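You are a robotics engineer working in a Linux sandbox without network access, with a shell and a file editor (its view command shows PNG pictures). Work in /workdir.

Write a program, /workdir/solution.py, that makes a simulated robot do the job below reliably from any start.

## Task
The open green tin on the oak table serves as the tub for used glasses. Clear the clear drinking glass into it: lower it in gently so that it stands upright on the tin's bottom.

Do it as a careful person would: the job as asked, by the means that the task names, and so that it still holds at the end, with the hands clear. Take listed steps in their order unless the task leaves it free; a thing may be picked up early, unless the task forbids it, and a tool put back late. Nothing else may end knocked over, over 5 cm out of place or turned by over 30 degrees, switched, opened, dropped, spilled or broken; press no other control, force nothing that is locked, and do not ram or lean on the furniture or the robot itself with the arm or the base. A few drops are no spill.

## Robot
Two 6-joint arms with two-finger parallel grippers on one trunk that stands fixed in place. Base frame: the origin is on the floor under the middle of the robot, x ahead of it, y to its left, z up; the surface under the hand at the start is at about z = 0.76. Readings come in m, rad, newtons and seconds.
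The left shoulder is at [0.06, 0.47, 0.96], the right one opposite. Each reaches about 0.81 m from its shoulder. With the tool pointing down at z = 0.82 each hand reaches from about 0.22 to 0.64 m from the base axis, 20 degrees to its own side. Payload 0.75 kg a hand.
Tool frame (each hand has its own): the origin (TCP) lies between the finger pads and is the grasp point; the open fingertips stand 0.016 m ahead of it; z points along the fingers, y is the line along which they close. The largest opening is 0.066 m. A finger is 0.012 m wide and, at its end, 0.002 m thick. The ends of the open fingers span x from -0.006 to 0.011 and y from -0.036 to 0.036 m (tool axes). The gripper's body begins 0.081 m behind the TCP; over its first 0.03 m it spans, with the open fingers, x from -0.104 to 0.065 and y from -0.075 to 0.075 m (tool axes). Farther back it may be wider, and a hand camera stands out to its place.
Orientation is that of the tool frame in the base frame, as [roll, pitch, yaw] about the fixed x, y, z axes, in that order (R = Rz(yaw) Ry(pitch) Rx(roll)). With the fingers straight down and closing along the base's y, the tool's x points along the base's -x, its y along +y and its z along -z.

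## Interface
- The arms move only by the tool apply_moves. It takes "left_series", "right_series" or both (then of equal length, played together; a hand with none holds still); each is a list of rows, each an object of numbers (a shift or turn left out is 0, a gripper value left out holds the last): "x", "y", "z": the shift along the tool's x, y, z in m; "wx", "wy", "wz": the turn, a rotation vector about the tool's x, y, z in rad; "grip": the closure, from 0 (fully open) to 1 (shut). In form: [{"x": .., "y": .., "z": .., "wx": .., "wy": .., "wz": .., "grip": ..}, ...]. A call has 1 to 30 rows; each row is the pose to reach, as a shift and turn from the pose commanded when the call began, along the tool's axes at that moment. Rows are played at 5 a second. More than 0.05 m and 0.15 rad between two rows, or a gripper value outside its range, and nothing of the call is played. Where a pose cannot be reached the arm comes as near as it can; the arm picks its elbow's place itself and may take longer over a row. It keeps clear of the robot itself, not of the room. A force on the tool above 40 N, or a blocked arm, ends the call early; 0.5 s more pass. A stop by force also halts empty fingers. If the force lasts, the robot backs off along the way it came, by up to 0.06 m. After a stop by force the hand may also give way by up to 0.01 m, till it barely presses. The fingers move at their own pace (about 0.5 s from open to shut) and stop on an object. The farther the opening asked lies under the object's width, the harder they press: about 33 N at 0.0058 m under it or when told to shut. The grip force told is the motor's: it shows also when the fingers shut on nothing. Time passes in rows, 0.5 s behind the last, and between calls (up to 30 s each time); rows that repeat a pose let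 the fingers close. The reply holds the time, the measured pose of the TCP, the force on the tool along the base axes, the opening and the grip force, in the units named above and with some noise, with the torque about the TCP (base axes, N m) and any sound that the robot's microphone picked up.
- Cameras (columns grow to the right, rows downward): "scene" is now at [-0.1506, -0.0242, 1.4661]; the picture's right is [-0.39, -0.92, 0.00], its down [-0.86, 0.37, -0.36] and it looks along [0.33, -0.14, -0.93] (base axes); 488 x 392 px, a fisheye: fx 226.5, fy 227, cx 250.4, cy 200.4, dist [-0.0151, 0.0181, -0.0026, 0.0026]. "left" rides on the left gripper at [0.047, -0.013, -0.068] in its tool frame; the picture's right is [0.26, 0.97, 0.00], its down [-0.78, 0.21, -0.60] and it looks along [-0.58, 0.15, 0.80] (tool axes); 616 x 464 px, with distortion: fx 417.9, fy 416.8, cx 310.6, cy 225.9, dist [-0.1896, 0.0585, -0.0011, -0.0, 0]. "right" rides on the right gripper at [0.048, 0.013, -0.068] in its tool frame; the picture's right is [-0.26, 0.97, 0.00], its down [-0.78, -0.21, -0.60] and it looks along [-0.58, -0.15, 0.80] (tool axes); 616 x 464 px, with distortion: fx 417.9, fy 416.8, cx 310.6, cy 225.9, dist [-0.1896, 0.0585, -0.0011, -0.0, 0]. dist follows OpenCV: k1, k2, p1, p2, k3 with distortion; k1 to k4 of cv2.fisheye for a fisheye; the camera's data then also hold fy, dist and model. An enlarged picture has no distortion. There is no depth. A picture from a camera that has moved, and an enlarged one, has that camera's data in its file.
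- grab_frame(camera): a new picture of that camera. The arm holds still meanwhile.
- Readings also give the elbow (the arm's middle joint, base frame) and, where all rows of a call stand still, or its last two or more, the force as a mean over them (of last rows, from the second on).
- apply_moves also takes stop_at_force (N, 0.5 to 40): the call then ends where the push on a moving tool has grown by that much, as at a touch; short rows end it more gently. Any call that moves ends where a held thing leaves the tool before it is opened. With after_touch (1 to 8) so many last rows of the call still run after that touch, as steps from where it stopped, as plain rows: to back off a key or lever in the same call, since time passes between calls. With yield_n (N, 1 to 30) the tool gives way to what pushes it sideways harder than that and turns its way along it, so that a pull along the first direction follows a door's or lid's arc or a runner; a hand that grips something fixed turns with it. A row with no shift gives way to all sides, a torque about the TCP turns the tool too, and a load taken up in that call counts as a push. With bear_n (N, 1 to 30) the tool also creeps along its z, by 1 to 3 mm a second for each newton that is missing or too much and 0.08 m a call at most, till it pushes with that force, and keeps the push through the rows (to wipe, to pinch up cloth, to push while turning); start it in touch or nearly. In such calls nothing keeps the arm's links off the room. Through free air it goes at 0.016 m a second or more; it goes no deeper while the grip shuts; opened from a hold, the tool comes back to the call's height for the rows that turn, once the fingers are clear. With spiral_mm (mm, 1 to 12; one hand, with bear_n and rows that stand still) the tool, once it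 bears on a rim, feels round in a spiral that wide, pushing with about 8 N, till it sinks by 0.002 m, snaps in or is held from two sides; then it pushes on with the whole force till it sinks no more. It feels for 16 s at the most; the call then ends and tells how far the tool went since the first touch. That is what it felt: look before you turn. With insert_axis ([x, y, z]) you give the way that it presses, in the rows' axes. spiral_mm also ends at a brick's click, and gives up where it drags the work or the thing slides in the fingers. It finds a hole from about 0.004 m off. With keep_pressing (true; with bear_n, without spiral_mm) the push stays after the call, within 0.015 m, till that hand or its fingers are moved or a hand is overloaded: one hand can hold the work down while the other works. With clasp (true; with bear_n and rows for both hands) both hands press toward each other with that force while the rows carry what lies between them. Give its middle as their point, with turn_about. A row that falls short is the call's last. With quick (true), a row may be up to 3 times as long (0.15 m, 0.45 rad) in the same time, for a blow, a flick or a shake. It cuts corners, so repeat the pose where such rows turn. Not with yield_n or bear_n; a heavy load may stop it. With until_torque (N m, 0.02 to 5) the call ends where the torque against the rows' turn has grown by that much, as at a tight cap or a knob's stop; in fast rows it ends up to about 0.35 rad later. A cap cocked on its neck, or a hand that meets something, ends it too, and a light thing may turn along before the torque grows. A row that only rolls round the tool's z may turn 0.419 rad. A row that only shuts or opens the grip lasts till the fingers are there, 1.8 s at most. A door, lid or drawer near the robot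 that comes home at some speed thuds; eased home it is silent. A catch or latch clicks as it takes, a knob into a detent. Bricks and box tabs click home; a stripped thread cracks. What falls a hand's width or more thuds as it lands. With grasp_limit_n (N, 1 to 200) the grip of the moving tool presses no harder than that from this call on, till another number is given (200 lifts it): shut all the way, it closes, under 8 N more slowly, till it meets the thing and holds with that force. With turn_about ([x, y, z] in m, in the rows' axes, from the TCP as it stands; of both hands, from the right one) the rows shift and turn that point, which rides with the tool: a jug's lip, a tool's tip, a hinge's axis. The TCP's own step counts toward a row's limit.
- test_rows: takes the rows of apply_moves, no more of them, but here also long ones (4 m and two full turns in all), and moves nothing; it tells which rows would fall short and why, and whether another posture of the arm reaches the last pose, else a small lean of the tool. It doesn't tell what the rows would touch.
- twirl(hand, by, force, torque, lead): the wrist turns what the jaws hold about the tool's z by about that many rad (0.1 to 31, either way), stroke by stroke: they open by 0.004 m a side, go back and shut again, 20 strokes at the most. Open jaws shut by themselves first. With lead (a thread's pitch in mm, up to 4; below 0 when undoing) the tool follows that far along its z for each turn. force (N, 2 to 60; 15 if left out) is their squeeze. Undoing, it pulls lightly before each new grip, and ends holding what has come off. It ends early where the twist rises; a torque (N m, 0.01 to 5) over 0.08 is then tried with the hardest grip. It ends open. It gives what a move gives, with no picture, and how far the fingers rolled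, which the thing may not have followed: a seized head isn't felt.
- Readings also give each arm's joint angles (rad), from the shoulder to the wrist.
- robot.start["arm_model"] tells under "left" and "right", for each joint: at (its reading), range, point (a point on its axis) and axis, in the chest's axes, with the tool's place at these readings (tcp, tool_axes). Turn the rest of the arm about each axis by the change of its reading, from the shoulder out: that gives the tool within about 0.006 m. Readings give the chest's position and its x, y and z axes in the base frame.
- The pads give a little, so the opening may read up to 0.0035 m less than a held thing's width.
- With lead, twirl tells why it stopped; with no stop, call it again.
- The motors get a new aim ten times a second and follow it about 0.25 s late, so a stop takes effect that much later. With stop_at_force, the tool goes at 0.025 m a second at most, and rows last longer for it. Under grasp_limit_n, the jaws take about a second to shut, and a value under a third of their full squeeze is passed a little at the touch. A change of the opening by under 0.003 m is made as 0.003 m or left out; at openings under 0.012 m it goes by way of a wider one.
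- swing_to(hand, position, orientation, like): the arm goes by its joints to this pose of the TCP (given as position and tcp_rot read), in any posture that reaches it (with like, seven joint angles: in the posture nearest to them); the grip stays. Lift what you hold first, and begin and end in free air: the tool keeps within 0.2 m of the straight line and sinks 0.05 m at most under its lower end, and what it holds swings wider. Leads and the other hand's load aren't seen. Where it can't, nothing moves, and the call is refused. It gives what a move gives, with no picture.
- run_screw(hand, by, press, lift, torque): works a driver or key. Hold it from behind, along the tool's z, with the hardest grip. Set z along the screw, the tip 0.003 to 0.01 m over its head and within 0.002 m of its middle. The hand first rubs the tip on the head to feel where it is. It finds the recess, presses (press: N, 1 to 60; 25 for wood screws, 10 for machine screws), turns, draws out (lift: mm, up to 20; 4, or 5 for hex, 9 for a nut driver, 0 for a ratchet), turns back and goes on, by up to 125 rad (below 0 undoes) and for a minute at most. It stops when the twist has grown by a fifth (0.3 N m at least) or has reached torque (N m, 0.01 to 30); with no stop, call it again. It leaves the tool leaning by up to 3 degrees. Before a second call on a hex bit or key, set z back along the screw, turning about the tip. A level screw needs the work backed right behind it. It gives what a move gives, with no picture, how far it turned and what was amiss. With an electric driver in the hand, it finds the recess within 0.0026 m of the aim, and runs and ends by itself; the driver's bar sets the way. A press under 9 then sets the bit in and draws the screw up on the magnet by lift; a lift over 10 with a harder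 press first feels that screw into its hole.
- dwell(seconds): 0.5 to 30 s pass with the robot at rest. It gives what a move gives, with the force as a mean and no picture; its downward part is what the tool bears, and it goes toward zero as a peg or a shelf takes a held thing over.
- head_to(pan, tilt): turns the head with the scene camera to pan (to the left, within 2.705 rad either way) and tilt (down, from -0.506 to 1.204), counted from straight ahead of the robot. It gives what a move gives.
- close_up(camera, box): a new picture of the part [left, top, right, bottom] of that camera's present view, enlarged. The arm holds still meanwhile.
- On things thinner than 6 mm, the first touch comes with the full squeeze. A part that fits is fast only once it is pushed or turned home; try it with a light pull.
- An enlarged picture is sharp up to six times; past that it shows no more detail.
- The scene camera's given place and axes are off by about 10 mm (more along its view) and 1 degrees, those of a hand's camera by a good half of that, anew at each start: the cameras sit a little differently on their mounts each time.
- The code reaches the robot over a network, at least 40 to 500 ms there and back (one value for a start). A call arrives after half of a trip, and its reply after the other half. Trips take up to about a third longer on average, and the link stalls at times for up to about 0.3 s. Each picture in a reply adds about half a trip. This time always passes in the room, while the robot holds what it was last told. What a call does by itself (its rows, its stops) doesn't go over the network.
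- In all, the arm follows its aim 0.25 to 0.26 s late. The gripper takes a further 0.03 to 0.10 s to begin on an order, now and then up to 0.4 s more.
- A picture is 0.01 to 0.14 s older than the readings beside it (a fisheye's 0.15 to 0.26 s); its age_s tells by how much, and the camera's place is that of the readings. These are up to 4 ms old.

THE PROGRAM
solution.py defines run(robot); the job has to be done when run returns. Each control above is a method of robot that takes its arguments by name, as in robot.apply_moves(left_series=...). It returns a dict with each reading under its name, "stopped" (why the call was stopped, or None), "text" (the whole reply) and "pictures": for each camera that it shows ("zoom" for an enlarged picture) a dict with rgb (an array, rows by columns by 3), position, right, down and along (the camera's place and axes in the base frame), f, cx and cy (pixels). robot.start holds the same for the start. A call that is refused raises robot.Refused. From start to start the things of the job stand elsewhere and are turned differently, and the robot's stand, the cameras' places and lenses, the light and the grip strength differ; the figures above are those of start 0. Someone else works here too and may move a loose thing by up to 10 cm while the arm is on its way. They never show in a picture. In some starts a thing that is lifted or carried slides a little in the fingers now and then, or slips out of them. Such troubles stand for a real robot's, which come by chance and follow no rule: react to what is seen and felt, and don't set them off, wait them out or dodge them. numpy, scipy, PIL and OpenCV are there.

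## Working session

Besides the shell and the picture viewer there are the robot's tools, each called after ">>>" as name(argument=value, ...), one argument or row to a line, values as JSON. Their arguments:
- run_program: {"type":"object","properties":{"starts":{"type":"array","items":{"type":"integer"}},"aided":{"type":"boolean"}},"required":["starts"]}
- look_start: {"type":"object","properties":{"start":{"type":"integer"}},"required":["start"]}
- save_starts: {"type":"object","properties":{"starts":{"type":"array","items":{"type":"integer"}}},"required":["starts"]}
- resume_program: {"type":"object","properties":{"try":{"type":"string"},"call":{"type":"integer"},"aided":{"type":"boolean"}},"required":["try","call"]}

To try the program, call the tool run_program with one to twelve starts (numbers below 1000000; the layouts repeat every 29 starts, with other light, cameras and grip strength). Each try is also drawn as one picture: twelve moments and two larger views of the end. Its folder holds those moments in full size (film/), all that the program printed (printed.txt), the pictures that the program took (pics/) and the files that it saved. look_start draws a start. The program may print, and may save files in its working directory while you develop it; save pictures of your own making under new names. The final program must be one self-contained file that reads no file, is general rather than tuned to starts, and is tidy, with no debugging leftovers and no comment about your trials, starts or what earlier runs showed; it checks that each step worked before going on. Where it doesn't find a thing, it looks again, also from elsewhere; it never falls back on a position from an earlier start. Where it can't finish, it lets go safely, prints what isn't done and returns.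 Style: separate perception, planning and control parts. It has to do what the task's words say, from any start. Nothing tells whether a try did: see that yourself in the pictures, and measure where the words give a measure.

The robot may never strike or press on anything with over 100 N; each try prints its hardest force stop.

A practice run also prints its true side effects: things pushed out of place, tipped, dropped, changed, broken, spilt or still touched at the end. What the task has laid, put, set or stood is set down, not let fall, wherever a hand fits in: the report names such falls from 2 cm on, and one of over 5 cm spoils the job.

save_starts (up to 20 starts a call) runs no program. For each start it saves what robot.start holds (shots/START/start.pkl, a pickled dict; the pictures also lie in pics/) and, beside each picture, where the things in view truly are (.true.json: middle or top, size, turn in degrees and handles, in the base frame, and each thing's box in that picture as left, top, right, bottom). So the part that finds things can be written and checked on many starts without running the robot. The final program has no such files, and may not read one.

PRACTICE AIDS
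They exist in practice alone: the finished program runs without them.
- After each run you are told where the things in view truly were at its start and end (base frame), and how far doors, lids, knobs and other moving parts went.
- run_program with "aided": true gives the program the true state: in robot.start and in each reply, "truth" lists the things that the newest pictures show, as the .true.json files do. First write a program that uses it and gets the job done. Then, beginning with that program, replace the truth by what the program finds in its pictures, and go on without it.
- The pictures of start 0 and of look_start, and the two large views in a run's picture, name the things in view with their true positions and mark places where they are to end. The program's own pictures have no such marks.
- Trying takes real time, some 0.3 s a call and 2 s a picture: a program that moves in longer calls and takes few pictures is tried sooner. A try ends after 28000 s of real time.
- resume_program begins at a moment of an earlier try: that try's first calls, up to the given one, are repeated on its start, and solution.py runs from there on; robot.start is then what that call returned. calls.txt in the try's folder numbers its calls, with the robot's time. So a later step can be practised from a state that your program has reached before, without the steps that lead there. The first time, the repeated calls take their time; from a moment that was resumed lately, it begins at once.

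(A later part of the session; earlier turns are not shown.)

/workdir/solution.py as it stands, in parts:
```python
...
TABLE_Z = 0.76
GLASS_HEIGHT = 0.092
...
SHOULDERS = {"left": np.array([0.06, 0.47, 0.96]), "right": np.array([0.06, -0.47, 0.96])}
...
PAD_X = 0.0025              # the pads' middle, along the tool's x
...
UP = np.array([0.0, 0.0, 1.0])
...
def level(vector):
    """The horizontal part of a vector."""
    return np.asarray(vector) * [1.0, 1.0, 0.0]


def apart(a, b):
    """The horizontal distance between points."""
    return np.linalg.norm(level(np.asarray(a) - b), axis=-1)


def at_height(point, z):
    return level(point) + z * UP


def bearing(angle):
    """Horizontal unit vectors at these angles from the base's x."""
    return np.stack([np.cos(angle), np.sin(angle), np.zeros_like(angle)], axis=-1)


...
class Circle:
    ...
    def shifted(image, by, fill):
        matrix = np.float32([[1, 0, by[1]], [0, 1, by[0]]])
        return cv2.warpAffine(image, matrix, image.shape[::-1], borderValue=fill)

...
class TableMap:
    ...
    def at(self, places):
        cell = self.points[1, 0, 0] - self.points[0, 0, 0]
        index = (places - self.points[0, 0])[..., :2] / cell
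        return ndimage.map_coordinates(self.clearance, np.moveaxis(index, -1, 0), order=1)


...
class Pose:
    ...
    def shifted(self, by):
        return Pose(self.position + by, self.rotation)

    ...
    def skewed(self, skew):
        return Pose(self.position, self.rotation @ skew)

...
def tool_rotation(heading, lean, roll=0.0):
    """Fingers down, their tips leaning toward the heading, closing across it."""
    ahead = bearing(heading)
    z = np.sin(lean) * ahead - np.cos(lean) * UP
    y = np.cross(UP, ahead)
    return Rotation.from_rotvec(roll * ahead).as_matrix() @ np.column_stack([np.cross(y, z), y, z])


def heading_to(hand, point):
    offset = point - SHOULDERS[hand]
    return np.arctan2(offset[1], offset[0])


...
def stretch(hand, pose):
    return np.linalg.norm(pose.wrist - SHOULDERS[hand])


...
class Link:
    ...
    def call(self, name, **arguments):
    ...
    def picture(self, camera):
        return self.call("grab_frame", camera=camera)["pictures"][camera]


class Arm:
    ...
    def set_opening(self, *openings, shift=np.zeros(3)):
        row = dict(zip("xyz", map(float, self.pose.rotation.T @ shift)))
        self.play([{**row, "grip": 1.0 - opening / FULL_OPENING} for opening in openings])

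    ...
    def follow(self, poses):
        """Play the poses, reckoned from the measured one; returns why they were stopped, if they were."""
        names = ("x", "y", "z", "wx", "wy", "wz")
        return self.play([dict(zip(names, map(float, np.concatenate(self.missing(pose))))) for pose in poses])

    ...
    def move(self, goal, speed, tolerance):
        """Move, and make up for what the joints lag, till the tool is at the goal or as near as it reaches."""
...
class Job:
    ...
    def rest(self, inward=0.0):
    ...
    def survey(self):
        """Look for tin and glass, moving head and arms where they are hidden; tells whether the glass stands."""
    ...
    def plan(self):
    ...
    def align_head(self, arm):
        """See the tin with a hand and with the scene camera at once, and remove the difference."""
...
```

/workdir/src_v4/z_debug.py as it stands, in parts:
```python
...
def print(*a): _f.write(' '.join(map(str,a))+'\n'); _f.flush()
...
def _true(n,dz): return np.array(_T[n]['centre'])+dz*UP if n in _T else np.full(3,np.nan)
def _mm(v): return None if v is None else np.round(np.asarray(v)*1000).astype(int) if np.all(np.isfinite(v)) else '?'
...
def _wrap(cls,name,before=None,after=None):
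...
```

```bash
cd /workdir && cat src/d_control.py
```

```text
# ------------------------------------------------------------------- control

class Setback(Exception):
    """A step did not work out; the job goes on from a fresh look."""


class Unseen(Setback):
    """A full search has not shown the tin or the glass."""


class Link:
    """The robot's calls, and its newest readings."""

    def __init__(self, robot):
        self.robot = robot
        self.readings = robot.start

    def call(self, name, **arguments):
        try:
            reply = getattr(self.robot, name)(**arguments)
        except self.robot.Refused as refusal:
            raise Setback(f"{name} was refused: {refusal}") from refusal
        if "time_s" in reply:
            self.readings = reply
        return reply

    def picture(self, camera):
        return self.call("grab_frame", camera=camera)["pictures"][camera]


class Arm:
    """One arm. Its joints are soft, so every move is reckoned from the measured pose."""

    TOUCH = 4.0             # N beyond the friction, at which a lowered glass stands
    OBSTACLE = 11.0         # N, more than the friction ever reads

    def __init__(self, link, hand):
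        self.link, self.hand = link, hand
        self.skew = np.eye(3)               # the read orientation, in the true tool axes
        self.camera_offset = np.zeros(3)
        self.fingers_seen = 0.35            # how clearly they showed for that offset

    def reading(self, name):
        return self.link.readings[f"{self.hand}_{name}"]

    @property
    def pose(self):
        return Pose(np.array(self.reading("position")),
                    Rotation.from_euler("xyz", self.reading("tcp_rot")).as_matrix())

    @property
    def true_pose(self):
        return self.pose.skewed(self.skew.T)

    @property
    def pinching(self):
        return 0.001 < self.reading("finger_gap") < 0.016 and self.reading("grip_force") > 5.0

    @property
    def bearing_down(self):
        """The force with which the arm presses down, taken across its length, where friction shows least."""
        span = self.pose.wrist - SHOULDERS[self.hand]
        across = unit(np.cross(np.cross(span, UP), span))
        return across @ self.reading("contact_force")

    def reachable(self, pose, limit=FULL_STRETCH):
        return within_reach(self.hand, pose, limit, self.skew, GLASS_HEIGHT * self.pinching)

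    def eased(self, goal):
        """The goal, moved out a little if a nearly straight arm has to lift without turning its elbow.

        The friction of a straightening elbow offsets that of the rising shoulder in the force reading.
        """
        now, then = self.pose, goal.skewed(self.skew)
        growth = stretch(self.hand, then) - stretch(self.hand, now)
        lifting = then.wrist[2] - now.wrist[2] > (-0.01 if self.bearing_down < -6.0 else 0.008)
        if lifting and stretch(self.hand, now) > EASY_STRETCH and -0.015 < growth < 0.003:
            return goal.shifted((0.003 - growth) * unit(then.wrist - SHOULDERS[self.hand]))
        return goal

    def play(self, rows):
        """Returns why the rows were stopped, if they were."""
        laden = self.pinching and "grip" not in rows[-1]
        stopped = self.link.call("apply_moves", **{f"{self.hand}_series": rows})["stopped"]
        if laden and not self.pinching:
            raise Setback("the glass slipped out of the fingers")
        return stopped

    def set_opening(self, *openings, shift=np.zeros(3)):
        row = dict(zip("xyz", map(float, self.pose.rotation.T @ shift)))
        self.play([{**row, "grip": 1.0 - opening / FULL_OPENING} for opening in openings])

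    def missing(self, pose):
        """The shift and turn from the measured pose to another, in the tool's axes."""
        now = self.pose
        turn = Rotation.from_matrix(now.rotation.T @ pose.rotation).as_rotvec()
        return now.rotation.T @ (pose.position - now.position), turn

    def follow(self, poses):
        """Play the poses, reckoned from the measured one; returns why they were stopped, if they were."""
        names = ("x", "y", "z", "wx", "wy", "wz")
        return self.play([dict(zip(names, map(float, np.concatenate(self.missing(pose))))) for pose in poses])

    def step(self, goal, speed):
        """One move, without regard to where the arm ends up."""
        return self.follow(path(self.pose, goal.skewed(self.skew), speed))

    @property
    def slack(self):
        """How far the command has to rise before the shoulder follows."""
        return np.interp(self.bearing_down, [-11.0, 3.0], [0.0, 0.036])

    def draw_in(self):
        """Take the standing glass's weight, and slide it to where the arm can raise it.

        The slide is one brisk row, since a slowly bending elbow would trip the force stop.
        """
        for _ in range(4):
            now = self.pose
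            excess = stretch(self.hand, now) - (EASY_STRETCH - 0.005)
            if excess < 0.003:
                return
            taut = now.shifted(self.slack * UP)
            inward = unit(level(SHOULDERS[self.hand] - now.wrist))
            self.follow([taut, taut.shifted(min(excess + 0.008, 0.045) * inward + 0.004 * UP)])

    def hoist(self, z):
        """Straight up, with no other correction, which keeps the joints' friction balanced."""
        for _ in range(5):
            now = self.pose
            if now.position[2] > z - 0.012:
                return
            rise = z - now.position[2] + self.slack
            self.follow([now.shifted(up * UP) for up in np.linspace(0.0, rise, int(rise / 0.012) + 2)[1:]])
        raise Setback(f"the {self.hand} arm does not rise")

    def move(self, goal, speed, tolerance):
        """Move, and make up for what the joints lag, till the tool is at the goal or as near as it reaches."""
        goal = self.reachable(goal)
        for _ in range(6):
            aim = self.eased(goal)
            stopped = self.step(aim, speed)
            shift, turn = self.missing(aim.skewed(self.skew))
            if np.linalg.norm(shift) < tolerance and np.linalg.norm(turn) < 0.015 + 3.0 * tolerance:
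                return
            if stopped and stretch(self.hand, self.pose) < EASY_STRETCH:
                raise Setback(f"the {self.hand} arm was stopped: {stopped}")
            if self.bearing_down > self.OBSTACLE and goal.position[2] < self.pose.position[2]:
                break
        if np.linalg.norm(shift) > tolerance + 0.006:
            raise Setback(f"the {self.hand} arm does not get to its goal")

    def rise_to(self, z):
        if self.pose.position[2] < z - 0.015:
            now = self.true_pose
            self.move(Pose(at_height(now.position, z), now.rotation), 0.12, 0.015)

    def lower_to_touch(self, goal):
        """Lower the glass in shrinking steps till something bears it; returns the height left to the goal."""
        friction = [3.0]
        for _ in range(60):
            before = self.pose.position[2]
            left = before - goal.position[2]
            limit = np.interp(left, [0.01, 0.025], [np.median(friction) + self.TOUCH, self.OBSTACLE])
            if left < -0.02 or self.bearing_down > limit:
                break
            drop = float(np.clip(0.22 * left, 0.003, 0.016))
            self.step(self.reachable(Pose(at_height(goal.position, before - drop), goal.rotation)), 0.04)
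            if before - self.pose.position[2] > 0.7 * drop and self.bearing_down > 0.0:
                friction.append(self.bearing_down)
        return self.pose.position[2] - goal.position[2]

    def view(self):
        """A picture from the hand's camera, whose place is calibrated on the open fingers."""
        picture = self.link.picture(self.hand)
        if self.reading("finger_gap") > FULL_OPENING - 0.001:
            offset, clarity = camera_offset(View(picture), self.pose)
            if clarity > self.fingers_seen:
                self.camera_offset, self.fingers_seen = offset, clarity
        return View(picture, self.pose.rotation @ self.camera_offset)

    def locate(self, circles, z):
        """The middle of the first circle that lies level at about that height, else None.

        The circle also tells how the hand truly leans.
        """
        for circle in filter(None, circles):
            centre, misread = straighten(circle, self.pose)
            if abs(centre[2] - z) < 0.025 and circle.normal[2] > np.cos(np.radians(12.0)):
                self.skew = self.pose.rotation.T @ misread @ self.pose.rotation
                return centre
        return None


class Head:
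    """The scene camera; shift brings what it sees in line with what the hands see."""

    def __init__(self, link):
        self.link = link
        self.shift = np.zeros(3)
        self.picture = None         # the wide view since the head last turned

    def turn(self, pan, tilt):
        self.link.call("head_to", pan=float(pan), tilt=float(tilt))
        self.picture = self.link.picture("scene")

    def face(self, point):
        sight = point - self.picture["position"]
        self.turn(np.arctan2(sight[1], sight[0]), np.arctan2(-sight[2], np.linalg.norm(level(sight))))

    def close_up(self, point, half):
        """An enlarged view of the surroundings of a point, or None if that is out of sight."""
        wide = View(self.picture, self.shift)
        size = np.array(wide.rgb.shape[1::-1])
        middle = wide.project(point)
        if np.any(middle < 20) or np.any(middle > size - 20):
            return None
        reach = np.clip(half * wide.pixels_per_metre(point), 38, 120)
        box = np.r_[np.maximum(middle - reach, 0), np.minimum(middle + reach, size - 1)]
        reply = self.link.call("close_up", camera="scene", box=[int(edge) for edge in box])
        return View(reply["pictures"]["zoom"], self.shift)

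    def tin_near(self, place, set_height=False):
        """The middle of the tin's rim; with set_height, its known height corrects the camera's."""
        view = self.close_up(place, 0.22)
        for candidate in tin_candidates(view, place, 0.14, 0.007) if view else []:
            rim = fit_tin(view, candidate, 0.015)
            if rim and abs(rim.centre[2] - place[2]) < 0.06:
                if set_height:
                    self.shift[2] += place[2] - rim.centre[2]
                    return at_height(rim.centre, place[2])
                return view.onto(rim.centre, place[2])
        return None

    def find_tin(self, pans):
        for pan in pans:
            self.turn(pan, 0.8)
            middle = np.array([0.3, 0.0, TABLE_Z + TIN_HEIGHT])
            for candidate in tin_candidates(View(self.picture, self.shift), middle, 1.1, 0.016):
                self.face(candidate)
                tin = self.tin_near(candidate, set_height=True)
                if tin is not None:
                    return tin
        return None

    def glass_near(self, place, half):
        view = self.close_up(place, half + 0.06)
        for rim in find_rims(view, place, half + 0.04, 0.015) if view else []:
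            if rim.support > 0.62 and -0.025 < rim.centre[2] - RIM_Z < 0.055:
                return view.onto(rim.centre, RIM_Z)
        return None

    def find_glass(self, tin, likely):
        """Search where it is likely to be, then all within the arms' reach, outward from the tin."""
        tiles = level_grid(at_height(tin, RIM_Z) + [0.0, 0.15, 0.0], 1.5, 0.3).reshape(-1, 3)
        tiles = tiles[(nearest_shoulder(tiles) < 0.95) & (tiles[:, 0] > 0.0)]
        tiles = sorted(tiles, key=lambda tile: apart(tile, tin))
        for tile in ([] if likely is None else [at_height(likely, RIM_Z)]) + tiles:
            glass = self.glass_near(tile, 0.18)
            if glass is not None and nearest_shoulder(glass) < 0.8:
                return glass
        return None

    def find_lying(self, likely):
        """The glass on its side, somewhere round the place where it last stood."""
        tiles = level_grid(at_height(likely, LYING_Z), 0.26, 0.26).reshape(-1, 3)
        views = ((self.close_up(tile, 0.24), tile) for tile in tiles)
        matches = (find_lying(view, tile, 0.14) for view, tile in views if view)
        return max(filter(None, matches), key=lambda match: match.support, default=None)


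class Job:
    ROUNDS = 12
    TRAVEL_Z = 0.99
    RESTS = (0.0, -0.5, 1.3)        # how far the idle arms turn inward, each leaving other parts in view

    def __init__(self, robot):
        link = Link(robot)
        self.arms = {hand: Arm(link, hand) for hand in SHOULDERS}
        self.head = Head(link)
        self.tin = self.glass = self.table = None
        self.aligned_to = None      # the hand by which the scene camera was last aligned
        self.pickup = None          # the pose in which the held glass was taken, and the way out of it
        self.last_try = None        # the last hold, and where the glass stood for it
        self.failed = Counter()     # fruitless tries, by hand and side
        self.lowered = False        # whether the last try set the glass down in the tin

    def do(self):
        """Work in rounds, each from a fresh look. Returns what is not done, or None."""
        trouble = "the glass is still outside the tin"
        for rounds_left in range(self.ROUNDS, -1, -1):
            try:
                if not self.survey():
                    self.right_glass()
                elif in_tin(self.glass, self.tin) and (self.lowered or not rounds_left):
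                    return None if self.lowered else "the glass fell into the tin"
                elif rounds_left:
                    self.carry_once()
            except Setback as setback:
                print(f"Setback: {setback}.")
                self.let_go()
                if isinstance(setback, Unseen) and isinstance(trouble, Unseen):
                    break
                trouble = setback
        return str(trouble)

    def rest(self, inward=0.0):
        for hand, arm in self.arms.items():
            goal = rest_pose(hand, inward)
            if np.linalg.norm(arm.pose.position - goal.position) > 0.04:
                arm.rise_to(self.TRAVEL_Z)
                arm.move(goal, 0.24, 0.03)
            if arm.reading("finger_gap") < FULL_OPENING - 0.002:
                arm.set_opening(FULL_OPENING)

    def survey(self):
        """Look for tin and glass, moving head and arms where they are hidden; tells whether the glass stands."""
        for inward in self.RESTS:
            self.rest(inward)
            tin = None if self.tin is None else self.head.tin_near(self.tin)
            if tin is None:
                tin, self.aligned_to = self.head.find_tin((0.0, 0.8, -0.8) if inward else (0.0,)), None
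            self.tin = tin
            glass = None if tin is None else self.head.find_glass(tin, self.glass)
            if glass is not None:
                self.glass = glass
                return True
        return False

    def right_glass(self):
        """Find the glass on its side, with the scene camera and then a hand, and push it."""
        if self.tin is None or self.table is None:
            raise Unseen("the tin is not to be seen" if self.tin is None else "the glass is not to be seen")
        for inward in self.RESTS:
            self.rest(inward)
            lying = self.head.find_lying(self.glass)
            if lying:
                break
        else:
            raise Unseen("the glass is not to be seen")
        print("The glass lies on its side.")
        track = righting_track(lying, self.table)
        push = None if track is None else plan_push(track, self.tin)
        if push is None:
            raise Unseen("the glass lies where it cannot be stood up")
        arm, poses = self.arms[push[0]], push[1]
        self.rest()
        arm.move(looking_pose(arm.hand, lying.middle, 0.23, 0.0), 0.24, 0.02)
        seen = find_lying(arm.view(), lying.middle, 0.03)
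        if seen is None or apart(seen.middle, lying.middle) > 0.03 or np.cos(seen.azimuth - lying.azimuth) < 0.9:
            raise Setback("the hand does not see the glass lying there")
        arm.move(arm.reachable(poses[0].shifted(0.08 * UP), EASY_STRETCH), 0.12, 0.012)
        arm.set_opening(0.028)
        arm.move(poses[0].shifted(-0.008 * UP), 0.08, 0.006)
        arm.move(poses[0], 0.05, 0.004)         # from below, to take up the shoulder's slack
        arm.follow([pose.skewed(arm.skew) for pose in poses[1:]])
        self.glass, self.last_try = lying.middle, None

    def plan(self):
        middle = at_height((self.glass + self.tin) / 2, TABLE_Z)
        view = self.head.close_up(middle, 0.38) or View(self.head.picture, self.head.shift)
        for tolerance in (1.0, 1.6, 2.5):
            self.table = map_table(view, middle, self.glass, tolerance)
            leg = plan_leg(self.glass, self.tin, self.table, self.failed)
            if leg.feasible:
                break
        return leg

    def carry_once(self):
        if self.last_try and apart(self.last_try[1], self.glass) < 0.03:
            self.failed[self.last_try[0].hand, self.last_try[0].side] += 1
        self.last_try, self.lowered = None, False
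        leg = self.plan()
        if self.aligned_to != leg.last_hand:
            self.align_head(self.arms[leg.last_hand])
            if not self.survey():
                return
            leg = self.plan()
        if not leg.feasible:
            raise Setback("the glass or the tin is out of the arms' reach")
        self.last_try = leg.hold, self.glass
        hold, rim = self.pick(leg)
        if leg.spot is None:
            self.put_in_tin(hold, rim)
        else:
            self.put_on_table(hold, rim, leg.spot)

    def align_head(self, arm):
        """See the tin with a hand and with the scene camera at once, and remove the difference."""
        arm.move(looking_pose(arm.hand, self.tin, 0.34, np.radians(20.0)), 0.24, 0.02)
        view = arm.view()
        rims = (fit_tin(view, place, 0.08) for place in tin_candidates(view, self.tin, 0.16, 0.007))
        by_hand = arm.locate(rims, self.tin[2])
        by_head = self.head.tin_near(self.tin)
        if by_hand is None or by_head is None or apart(by_hand, by_head) > 0.09:
            raise Setback("the hand and the scene camera do not see the tin alike")
        self.head.shift += level(by_hand - by_head)
        self.tin, self.aligned_to = by_head + level(by_hand - by_head), arm.hand

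    def see_rim(self, arm, expected, half):
        rim = arm.locate(find_rims(arm.view(), expected, half, 0.08), RIM_Z)
        if rim is None or apart(rim, expected) > 0.045:
            raise Setback("the glass is no longer where it was seen")
        return rim + 0.001 * UP

    def pick(self, leg):
        """Pinch the glass; returns the hold taken and where the rim was."""
        arm = self.arms[leg.hold.hand]

        def suit(rim):
            target = self.tin if leg.spot is None else rim + leg.spot - self.glass
            hold = leg.hold.refined(arm.skew, rim, target, leg.spot is None)
            return hold, hold.best_heading(rim, self.tin, False)[1]

        arm.move(looking_pose(arm.hand, self.glass, 0.23, max(leg.hold.lean - 0.4, 0.0)), 0.24, 0.02)
        rim = self.see_rim(arm, self.glass, 0.12)
        hold, heading = suit(rim)
        for _ in range(3):
            arm.move(hold.near_look(rim, heading), 0.12, 0.005)
            before, rim = rim, self.see_rim(arm, rim, 0.06)
            hold, heading = suit(rim)
            if np.linalg.norm(rim - before) < 0.01:
                break
        pinch, way_in = hold.pose(rim, heading), hold.approach(heading)
        if hold.lean > NEAR_LOOK_LEAN:      # the hand dips while the elbow bends
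            arm.step(arm.reachable(pinch.shifted(way_in + 0.03 * UP)), 0.08)
        arm.move(pinch.shifted(way_in), 0.08, 0.006)
        arm.move(pinch.shifted(0.4 * way_in), 0.06, 0.004)
        arm.move(pinch, 0.04, 0.0025)
        arm.set_opening(0.03, 0.016, 0.0)
        if not arm.pinching:
            raise Setback("the fingers missed the glass's wall")
        self.pickup = arm.reachable(pinch), way_in
        return hold, rim

    def lift(self, arm, height):
        """Raise the glass off its place and on to that height above it."""
        pinch = self.pickup[0]
        arm.draw_in()
        arm.hoist(pinch.position[2] + TABLE_LIFT)
        if height > TABLE_LIFT:
            raised = Pose(at_height(arm.pose.position, pinch.position[2] + height), pinch.rotation)
            arm.move(arm.reachable(raised, EASY_STRETCH + 0.005), 0.08, 0.008)

    def put_on_table(self, hold, rim, spot):
        """Carry the glass toward the spot, as far as the arm reaches, and set it down."""
        arm, way = self.arms[hold.hand], level(spot - self.glass)
        for share in np.linspace(1.0, 0.0, 41):
            heading = hold.best_heading(rim + share * way, self.tin, True)[1]
            goal = hold.pose(rim + share * way, heading)
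            if apart(arm.reachable(goal).position, goal.position) < GLASS_HEIGHT * SPARE_LEAN + 0.002:
                break
        self.lift(arm, TABLE_LIFT)
        arm.move(goal.shifted(TABLE_LIFT * UP), 0.1, 0.006)
        self.set_down(arm, goal, hold.approach(heading))
        self.glass = self.glass + share * way

    def put_in_tin(self, hold, rim):
        arm = self.arms[hold.hand]
        misread_height = rim[2] - RIM_Z - TIN_FLOOR * in_tin(self.glass, self.tin)
        self.lift(arm, TIN_LIFT)
        seen = self.head.tin_near(self.tin)
        for _ in range(3):
            if seen is None:
                break
            self.tin = seen
            heading = hold.best_heading(self.tin, self.tin, True)[1]
            goal = hold.pose_in_tin(self.tin, heading).shifted(misread_height * UP)
            above = arm.reachable(goal.shifted((TIN_LIFT - TIN_FLOOR) * UP))
            if apart(above.position, goal.position) + hold.tin_setback > 0.04:
                raise Setback("the tin is out of this hold's reach")
            arm.move(above, 0.12, 0.006)
            seen = self.head.tin_near(self.tin)
            if seen is not None and apart(seen, self.tin) < 0.015:
                self.set_down(arm, goal, hold.approach(heading))
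                self.glass = self.tin
                return
        raise Setback("the tin is not to be seen where it was")

    def set_down(self, arm, goal, way_out):
        """Lower the glass till it stands, open, and draw the fingers out of it."""
        if not -0.02 < arm.lower_to_touch(goal) < 0.05:
            raise Setback("the glass did not come to stand at the height expected")
        self.pickup, self.lowered = None, in_tin(goal.position, self.tin)
        arm.set_opening(0.014, 0.042, shift=0.005 * UP)
        arm.move(arm.true_pose.shifted(way_out + 0.01 * UP), 0.06, 0.012)

    def let_go(self):
        """Stand a glass that is still held back where it was taken, and free the fingers."""
        for arm in self.arms.values():
            if arm.pinching and self.pickup:
                pinch, way_out = self.pickup
                with suppress(Setback):
                    if apart(arm.pose.position, pinch.position) > 0.04:
                        high = pinch.shifted(TIN_LIFT * UP)
                        arm.rise_to(high.position[2])
                        arm.move(high, 0.1, 0.008)
                with suppress(Setback):
                    below = at_height(arm.pose.position, pinch.position[2])
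                    self.set_down(arm, Pose(below, pinch.rotation), way_out)
            if not arm.pinching and arm.reading("finger_gap") < 0.03:
                with suppress(Setback):
                    arm.set_opening(0.042)


def run(robot):
    undone = Job(robot).do()
    if undone:
        print(f"Not done: the glass was not lowered to stand in the tin ({undone}).")
    else:
        print("Done: the glass stands upright in the tin.")
```

```bash
cd /workdir && cat src/z_debug.py && cat build.sh && cat exp5.py && cat summ.py
```

```text
# ======== development logging (not part of the solution) ========
import pickle as _pk, builtins as _b, traceback as _tb
np.set_printoptions(precision=3,suppress=True,linewidth=200)
_f=open('out.txt','w'); _g=open('moves.txt','w'); _LOG=[]; _T={}; _J={}
def print(*a): _f.write(' '.join(map(str,a))+'\n'); _f.flush()
_call=Link.call
def _logged(self,name,**k):
    r=_call(self,name,**k)
    tr={t['name']:t for t in r.get('truth',[])}
    if r.get('pictures'):
        _T.update(tr); _J['seen']='tumbler' in tr
        _LOG.append(dict(name=name,args=k,pics={c:{a:b for a,b in p.items() if a!='rgb'} for c,p in r['pictures'].items()},truth=tr,st={a:b for a,b in self.readings.items() if a not in('pictures','truth','text')},tag=_J.get('tag'),shift=_J['job'].head.shift.copy()))
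    if r.get('stopped'): print('  STOPPED',name,r['stopped'][:150])
    for l in r['text'].split('\n'):
        if not l.startswith(('left_','right_','chest','head pan','time_s','taken','left joints','right joints','stops so','stopped in')) and 'times;' not in l: print('  NOTE',l[:200])
    if 'time_s' in r:
        for h in SHOULDERS:
            _J['fmax']=max(_J.get('fmax',0),np.linalg.norm(r[h+'_contact_force']))
            if h+'_series' in k:
                a=_J['job'].arms[h]; p=a.pose; rad=unit(level(p.wrist-SHOULDERS[h])); F=np.array(r[h+'_contact_force']); row=k[h+'_series'][-1]
                d=p.rotation@np.array([row.get(c,0) for c in 'xyz'])
                _g.write(f"{r['time_s']} {h} {_J.get('tag')} str {stretch(h,p):.3f} cmd r {d@rad*1000:.0f} z {d[2]*1000:.0f} pos {_mm(p.position)} Fr {F@rad:.1f} Fz {F[2]:.1f} |F| {np.linalg.norm(F):.1f} Fb {a.bearing_down:.1f} gap {r[h+'_finger_gap']} gf {r[h+'_grip_force']} {'STOP' if r['stopped'] else ''}\n"); _g.flush()
    return r
Link.call=_logged
def _true(n,dz): return np.array(_T[n]['centre'])+dz*UP if n in _T else np.full(3,np.nan)
def _mm(v): return None if v is None else np.round(np.asarray(v)*1000).astype(int) if np.all(np.isfinite(v)) else '?'
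def _rep(arm,tag):
    if _J['aided']: arm.link.picture(arm.hand)
    g=_T.get('tumbler',{}); p=arm.true_pose
    print(f" {tag} t{arm.link.readings['time_s']} gap {arm.reading('finger_gap')} F {arm.bearing_down:.1f} tcp",_mm(p.position),'str %.3f'%stretch(arm.hand,arm.pose),*(('| glass',_mm(g['centre']),'tilt',g['tilt'],'foot',g['foot_top_z'][0],'intool',_mm(p.rotation.T@(np.array(g['centre'])-p.position))) if g else ()))
def _wrap(cls,name,before=None,after=None):
    f=getattr(cls,name)
    def g(self,*a,**k):
        _J['tag']=name
        if before: before(self,*a)
        r=f(self,*a,**k)
        if after: after(self,r,*a)
        return r
    setattr(cls,name,g)
_wrap(Job,'survey',after=lambda s,r:print('survey t',s.head.link.readings['time_s'],'glass',_mm(s.glass),'err',_mm(s.glass-_true('tumbler',.046)),'tin',_mm(s.tin),'err',_mm(s.tin-_true('games tin',.043)),'tilt',_T.get('tumbler',{}).get('tilt')))
_wrap(Job,'plan',after=lambda s,r:print('plan',r.hold.hand,round(np.degrees(r.hold.lean),1),r.hold.side,_mm(r.spot),r.last_hand))
_wrap(Job,'align_head',after=lambda s,r,a:print('align shift',_mm(s.head.shift),'tin err',_mm(s.tin-_true('games tin',.043))))
_wrap(Arm,'locate',after=lambda s,r,c,z:print('  locate',_mm(r),'err',None if r is None else _mm(r-(_true('tumbler',.046) if z==RIM_Z else _true('games tin',.043))),'skew',np.degrees(Rotation.from_matrix(s.skew).as_rotvec()).round(1),'off',_mm(s.camera_offset),round(float(s.fingers_seen),2)))
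_wrap(Head,'tin_near',after=lambda s,r,p:print('  tin_near err',None if r is None else _mm(r-_true('games tin',.043))) if r is None or _J['job'].pickup else None)
_wrap(Arm,'set_opening',before=lambda s,*a:_rep(s,'preclose') if a[-1]==0 else None,after=lambda s,r,*a:_rep(s,'closed') if a[-1]==0 else None)
_wrap(Job,'lift',after=lambda s,r,a,z:_rep(a,'lifted'))
_wrap(Job,'pick',after=lambda s,r,p:print('  hold lean %.1f'%np.degrees(r[0].lean)))
_wrap(Arm,'lower_to_touch',before=lambda s,g:_rep(s,'over'),after=lambda s,r,g:_rep(s,'touch left %.4f'%r))
_wrap(Job,'set_down',after=lambda s,r,a,g,w:_rep(a,'released'))
_wrap(Job,'let_go',before=lambda s:(s.head.link.picture('scene'),print('  truth',_T.get('tumbler'))) if _J['aided'] else None)
_init=Job.__init__
def _i(self,robot): _J['job']=self; _init(self,robot)
Job.__init__=_i
_run=run
def run(robot):
    _J['aided']='truth' in robot.start
    try: _run(robot)
    except Exception: print(_tb.format_exc()); raise
    finally:
        print('fmax %.0f'%_J.get('fmax',0),'END',_T.get('tumbler',{}).get('centre'),_T.get('tumbler',{}).get('tilt'),_T.get('games tin',{}).get('centre'))
        _pk.dump(_LOG,open('log.pkl','wb'))
#!/bin/bash
cat src/a_head.py src/b_perception.py src/c_planning.py src/d_control.py > solution.py
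cp solution.py sol.py
[ "$1" = dev ] && cat src/z_debug.py >> solution.py
python3 -m py_compile solution.py && echo built

import pickle
LIP=np.hypot(GLASS_HEIGHT,2*0.037)
def pushing(points,way):
    """hand and poses"""
    opts=[]
    for hand in SHOULDERS:
        h0=heading_to(hand,points[0]); sign=1 if way@bearing(h0)>-0.2 else -1
        base=tool_rotation(np.arctan2(sign*way[1],sign*way[0]),sign*np.radians(15))
        for extra in np.radians(np.arange(0,46,2.5)):
            R=Rotation.from_rotvec(extra*np.cross(bearing(h0),UP)).as_matrix()@base
            poses=[Pose(p-R@[PAD_X,0,-0.006],R) for p in points]
            if max(stretch(hand,p) for p in poses)<0.56:
                opts.append((extra-R[:,2]@way,hand,poses,np.degrees(extra),np.degrees(np.arcsin(R[:,2]@way)))); break
    return min(opts,key=lambda o:o[0])[1:] if opts else None
def run(robot):
    job=Job(robot); link=job.head.link; f=open('out.txt','w'); LOG=[]
    def P(*a): print(*a,file=f,flush=True)
    T={}
    _c=link.call
    def call(name,**k):
        r=_c(name,**k); T.update({t['name']:t for t in r.get('truth',[])}); return r
    link.call=call
    def truth():
        job.head.picture=link.picture('scene'); return np.array(T['tumbler']['centre']),T['tumbler']
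    job.survey(); job.align_head(job.arms['right']); job.survey()
    bias=level(job.tin-T['games tin']['centre'])*0.5; P('bias',bias)
    rng=np.random.default_rng(int(job.glass[0]*1e6)); a0=rng.uniform(0,6.28)
    def push(points,way,tag):
        o=pushing(points,way)
        if not o: P(tag,'no reach'); return False
        hand,poses,extra,hook=o; arm=job.arms[hand]
        arm.move(poses[0].shifted(0.09*UP),0.2,0.015); 
        if tag=='right': 
            v=arm.view(); LOG.append(dict(kind='over',pic=v.data,shift=v.position-v.data['position'],truth=dict(T['tumbler']),out=-way,pose=(arm.pose.position,arm.pose.rotation)))
        arm.set_opening(0.028)
        arm.move(poses[0].shifted(-0.008*UP),0.1,0.006); arm.move(poses[0],0.05,0.004)
        st=arm.follow([p.skewed(arm.skew) for p in poses[1:]])
        job.rest(); P(tag,hand,'extra %.0f hook %.0f'%(extra,hook),st); return True
    try:
      for k in range(7):
        c,t=truth(); tin=np.array(T['games tin']['centre'])
        if t['tilt']<10:
            for j in range(20):
                a0+=2.4; out=bearing(a0); e=c+0.13*out
                if apart(e,tin)>0.18 and apart(c-0.07*out,tin)>0.14 and min(e[0],(c-0.03*out)[0])>min(job.glass[0]+0.02,0.34) and e[0]<0.75: break
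            foot=at_height(c+0.035*out,TABLE_Z)+bias
            pts=[foot+LIP*(np.cos(a)*out+np.sin(a)*UP)-0.006*out for a in np.radians(np.arange(129,68,-8))]
            if not push([pts[0]-0.02*out]+pts+[pts[-1]+0.03*UP],out,'knock'): continue
            link.call('dwell',seconds=2); c,t=truth()
        if t['tilt']<60: P('not lying',t); continue
        if c[2]<0.79: P('lost',t); break
        o=bearing(np.radians(t['yaw']-90)); out=o if o@out>0 else -o
        P('lying',c,'az %.0f'%np.degrees(np.arctan2(out[1],out[0])))
        v=job.head.close_up(c+[rng.uniform(-.08,.08),rng.uniform(-.08,.08),0.05],0.24)
        LOG.append(dict(kind='scene',pic=v.data,shift=job.head.shift.copy(),truth=dict(T['tumbler']),out=out,bias=2*bias))
        hand=min(SHOULDERS,key=lambda h:apart(c,SHOULDERS[h])); arm=job.arms[hand]
        arm.move(looking_pose(hand,c+bias,0.23,0.0),0.24,0.02); v=arm.view()
        LOG.append(dict(kind='far',pic=v.data,shift=v.position-v.data['position'],truth=dict(T['tumbler']),out=out,pose=(arm.pose.position,arm.pose.rotation)))
        foot=at_height(c-0.046*out,TABLE_Z)+bias
        pts=[foot+LIP*(np.cos(a)*out+np.sin(a)*UP)-(0.003+0.012*(a-0.68))*out for a in np.radians(np.arange(39,100,6))]
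        pts=[pts[0]+0.03*out,pts[0]+0.015*out]+pts+[pts[-1]-0.012*out+0.003*UP,pts[-1]-0.02*out+0.012*UP]
        o=pushing(pts,-out)
        if o and o[0]!=hand: job.rest()
        push(pts,-out,'right'); c2,t=truth(); P('   ->',c2,'tilt',t['tilt'],'along %.3f across %.3f'%((c-c2)@out,(c-c2)@np.cross(UP,out)))
    except Setback as e: P('Setback',e)
    pickle.dump(LOG,open('lying.pkl','wb'))
import sys,glob,re
for d in sorted(glob.glob(f'runs/{sys.argv[1]}_*'),key=lambda d:int(d.split('start')[1])):
    t=open(d+'/out.txt').read().split('\n')
    plans=[l[5:].split(' [')[0].replace(' None','').rsplit(' ',1)[0] if 'None' in l else l[5:].split(' [')[0]+'>T' for l in t if l.startswith('plan')]
    plans=[p for i,p in enumerate(plans) if i or len(plans)==1]
    print(d[5:],'|',' ; '.join(plans),'|',[l[:4] for l in t if l.startswith(('Done','Not done'))],[l for l in t if l.startswith('fmax')][0][:7],'stops',sum('STOPPED' in l for l in t))
    for l in t:
        if l.startswith(('Setback','While','Traceback','  NOTE')) or 'tin_near err None' in l: print('     ',l[:130])
    for i,l in enumerate(t):
        if l.startswith(' closed') and 'intool' in l:
            seq=[re.search(r'tilt (\d+).*intool \[(.*)\]',x) for x in t[i:i+8] if x.startswith((' closed',' lifted',' over',' touch')) and 'intool' in x][:4]
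            print('      hold',' > '.join(f"{m[1]}deg({','.join(m[2].split())})" for m in seq))
```

```bash
cd /workdir && python3 - <<'E'
p='src/z_debug.py'; s=open(p).read()
s=s.replace("""_wrap(Job,'survey',after=lambda s,r:print('survey t',s.head.link.readings['time_s'],'glass',_mm(s.glass),'err',_mm(s.glass-_true('tumbler',.046)),'tin',_mm(s.tin),'err',_mm(s.tin-_true('games tin',.043)),'tilt',_T.get('tumbler',{}).get('tilt')))""",
"""_wrap(Job,'survey',after=lambda s,r:print('survey t',s.head.link.readings['time_s'],'glass',_mm(s.glass),'err',_mm(s.glass-_true('tumbler',.046)),'tin',_mm(s.tin),'err',_mm(s.tin-_true('games tin',.043)),'tilt',_T.get('tumbler',{}).get('tilt')) if r else print('survey: no upright glass t',s.head.link.readings['time_s'],_T.get('tumbler',{}).get('centre'),_T.get('tumbler',{}).get('tilt')))
_wrap(Head,'find_lying',after=lambda s,r,l:print('  lying',None if r is None else (_mm(r.middle),round(np.degrees(r.azimuth)),round(r.support,2)),'truth',_T.get('tumbler',{}).get('centre'),_T.get('tumbler',{}).get('yaw')))
_wrap(Job,'right_glass',after=lambda s,r:print('pushed t',s.head.link.readings['time_s']))""")
open(p,'w').write(s)
E
cat > exp6.py <<'E'

# ---- practice harness: tip the glass over, then let the job recover
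LIP=np.hypot(GLASS_HEIGHT,2*0.037)
def _pushing(points,way):
    opts=[]
    for hand in SHOULDERS:
        h0=heading_to(hand,points[0]); sign=1 if way@bearing(h0)>-0.2 else -1
        base=tool_rotation(np.arctan2(sign*way[1],sign*way[0]),sign*np.radians(15))
        for extra in np.radians(np.arange(0,46,2.5)):
            R=Rotation.from_rotvec(extra*np.cross(bearing(h0),UP)).as_matrix()@base
            poses=[Pose(p-R@[PAD_X,0,-0.006],R) for p in points]
            if max(stretch(hand,p) for p in poses)<0.56:
                opts.append((extra-R[:,2]@way,hand,poses)); break
    return min(opts,key=lambda o:o[0])[1:] if opts else None
_do=Job.do
def _do2(job):
    link=job.head.link
    job.survey(); leg=job.plan(); job.align_head(job.arms[leg.last_hand]); job.survey(); job.plan()
    def truth():
        link.picture('scene'); return np.array(_T['tumbler']['centre']),_T['tumbler']
    c,t=truth(); tin=np.array(_T['games tin']['centre'])
    bias=level(job.tin-tin)*0.5
    rng=np.random.default_rng(int(job.glass[0]*1e6)); a0=rng.uniform(0,6.28)
    for k in range(4):
        c,t=truth()
        if t['tilt']>60: break
        for j in range(40):
            a0+=2.4; out=bearing(a0); e=c+0.13*out
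            foot=at_height(c+0.035*out,TABLE_Z)+bias
            pts=[foot+LIP*(np.cos(a)*out+np.sin(a)*UP)-0.006*out for a in np.radians(np.arange(129,68,-8))]
            o=_pushing([pts[0]-0.02*out]+pts+[pts[-1]+0.03*UP],out)
            if o and apart(e,tin)>0.15 and apart(c-0.07*out,tin)>0.14 and job.table.at(np.array([c+0.09*out]))[0]>0.01: break
        else: break
        arm=job.arms[o[0]]; poses=o[1]
        try:
            arm.move(poses[0].shifted(0.09*UP),0.2,0.015); arm.set_opening(0.028)
            arm.move(poses[0].shifted(-0.008*UP),0.1,0.006); arm.move(poses[0],0.05,0.004)
            arm.follow([p.skewed(arm.skew) for p in poses[1:]])
        except Setback as e: print('harness',e)
        job.rest(); link.call('dwell',seconds=2)
    c,t=truth(); print('KNOCKED',c,t['tilt'],t['yaw'])
    return _do(job)
Job.do=_do2
E
./build.sh dev && cat exp6.py >> solution.py && python3 -m py_compile solution.py
```

```text
built
```

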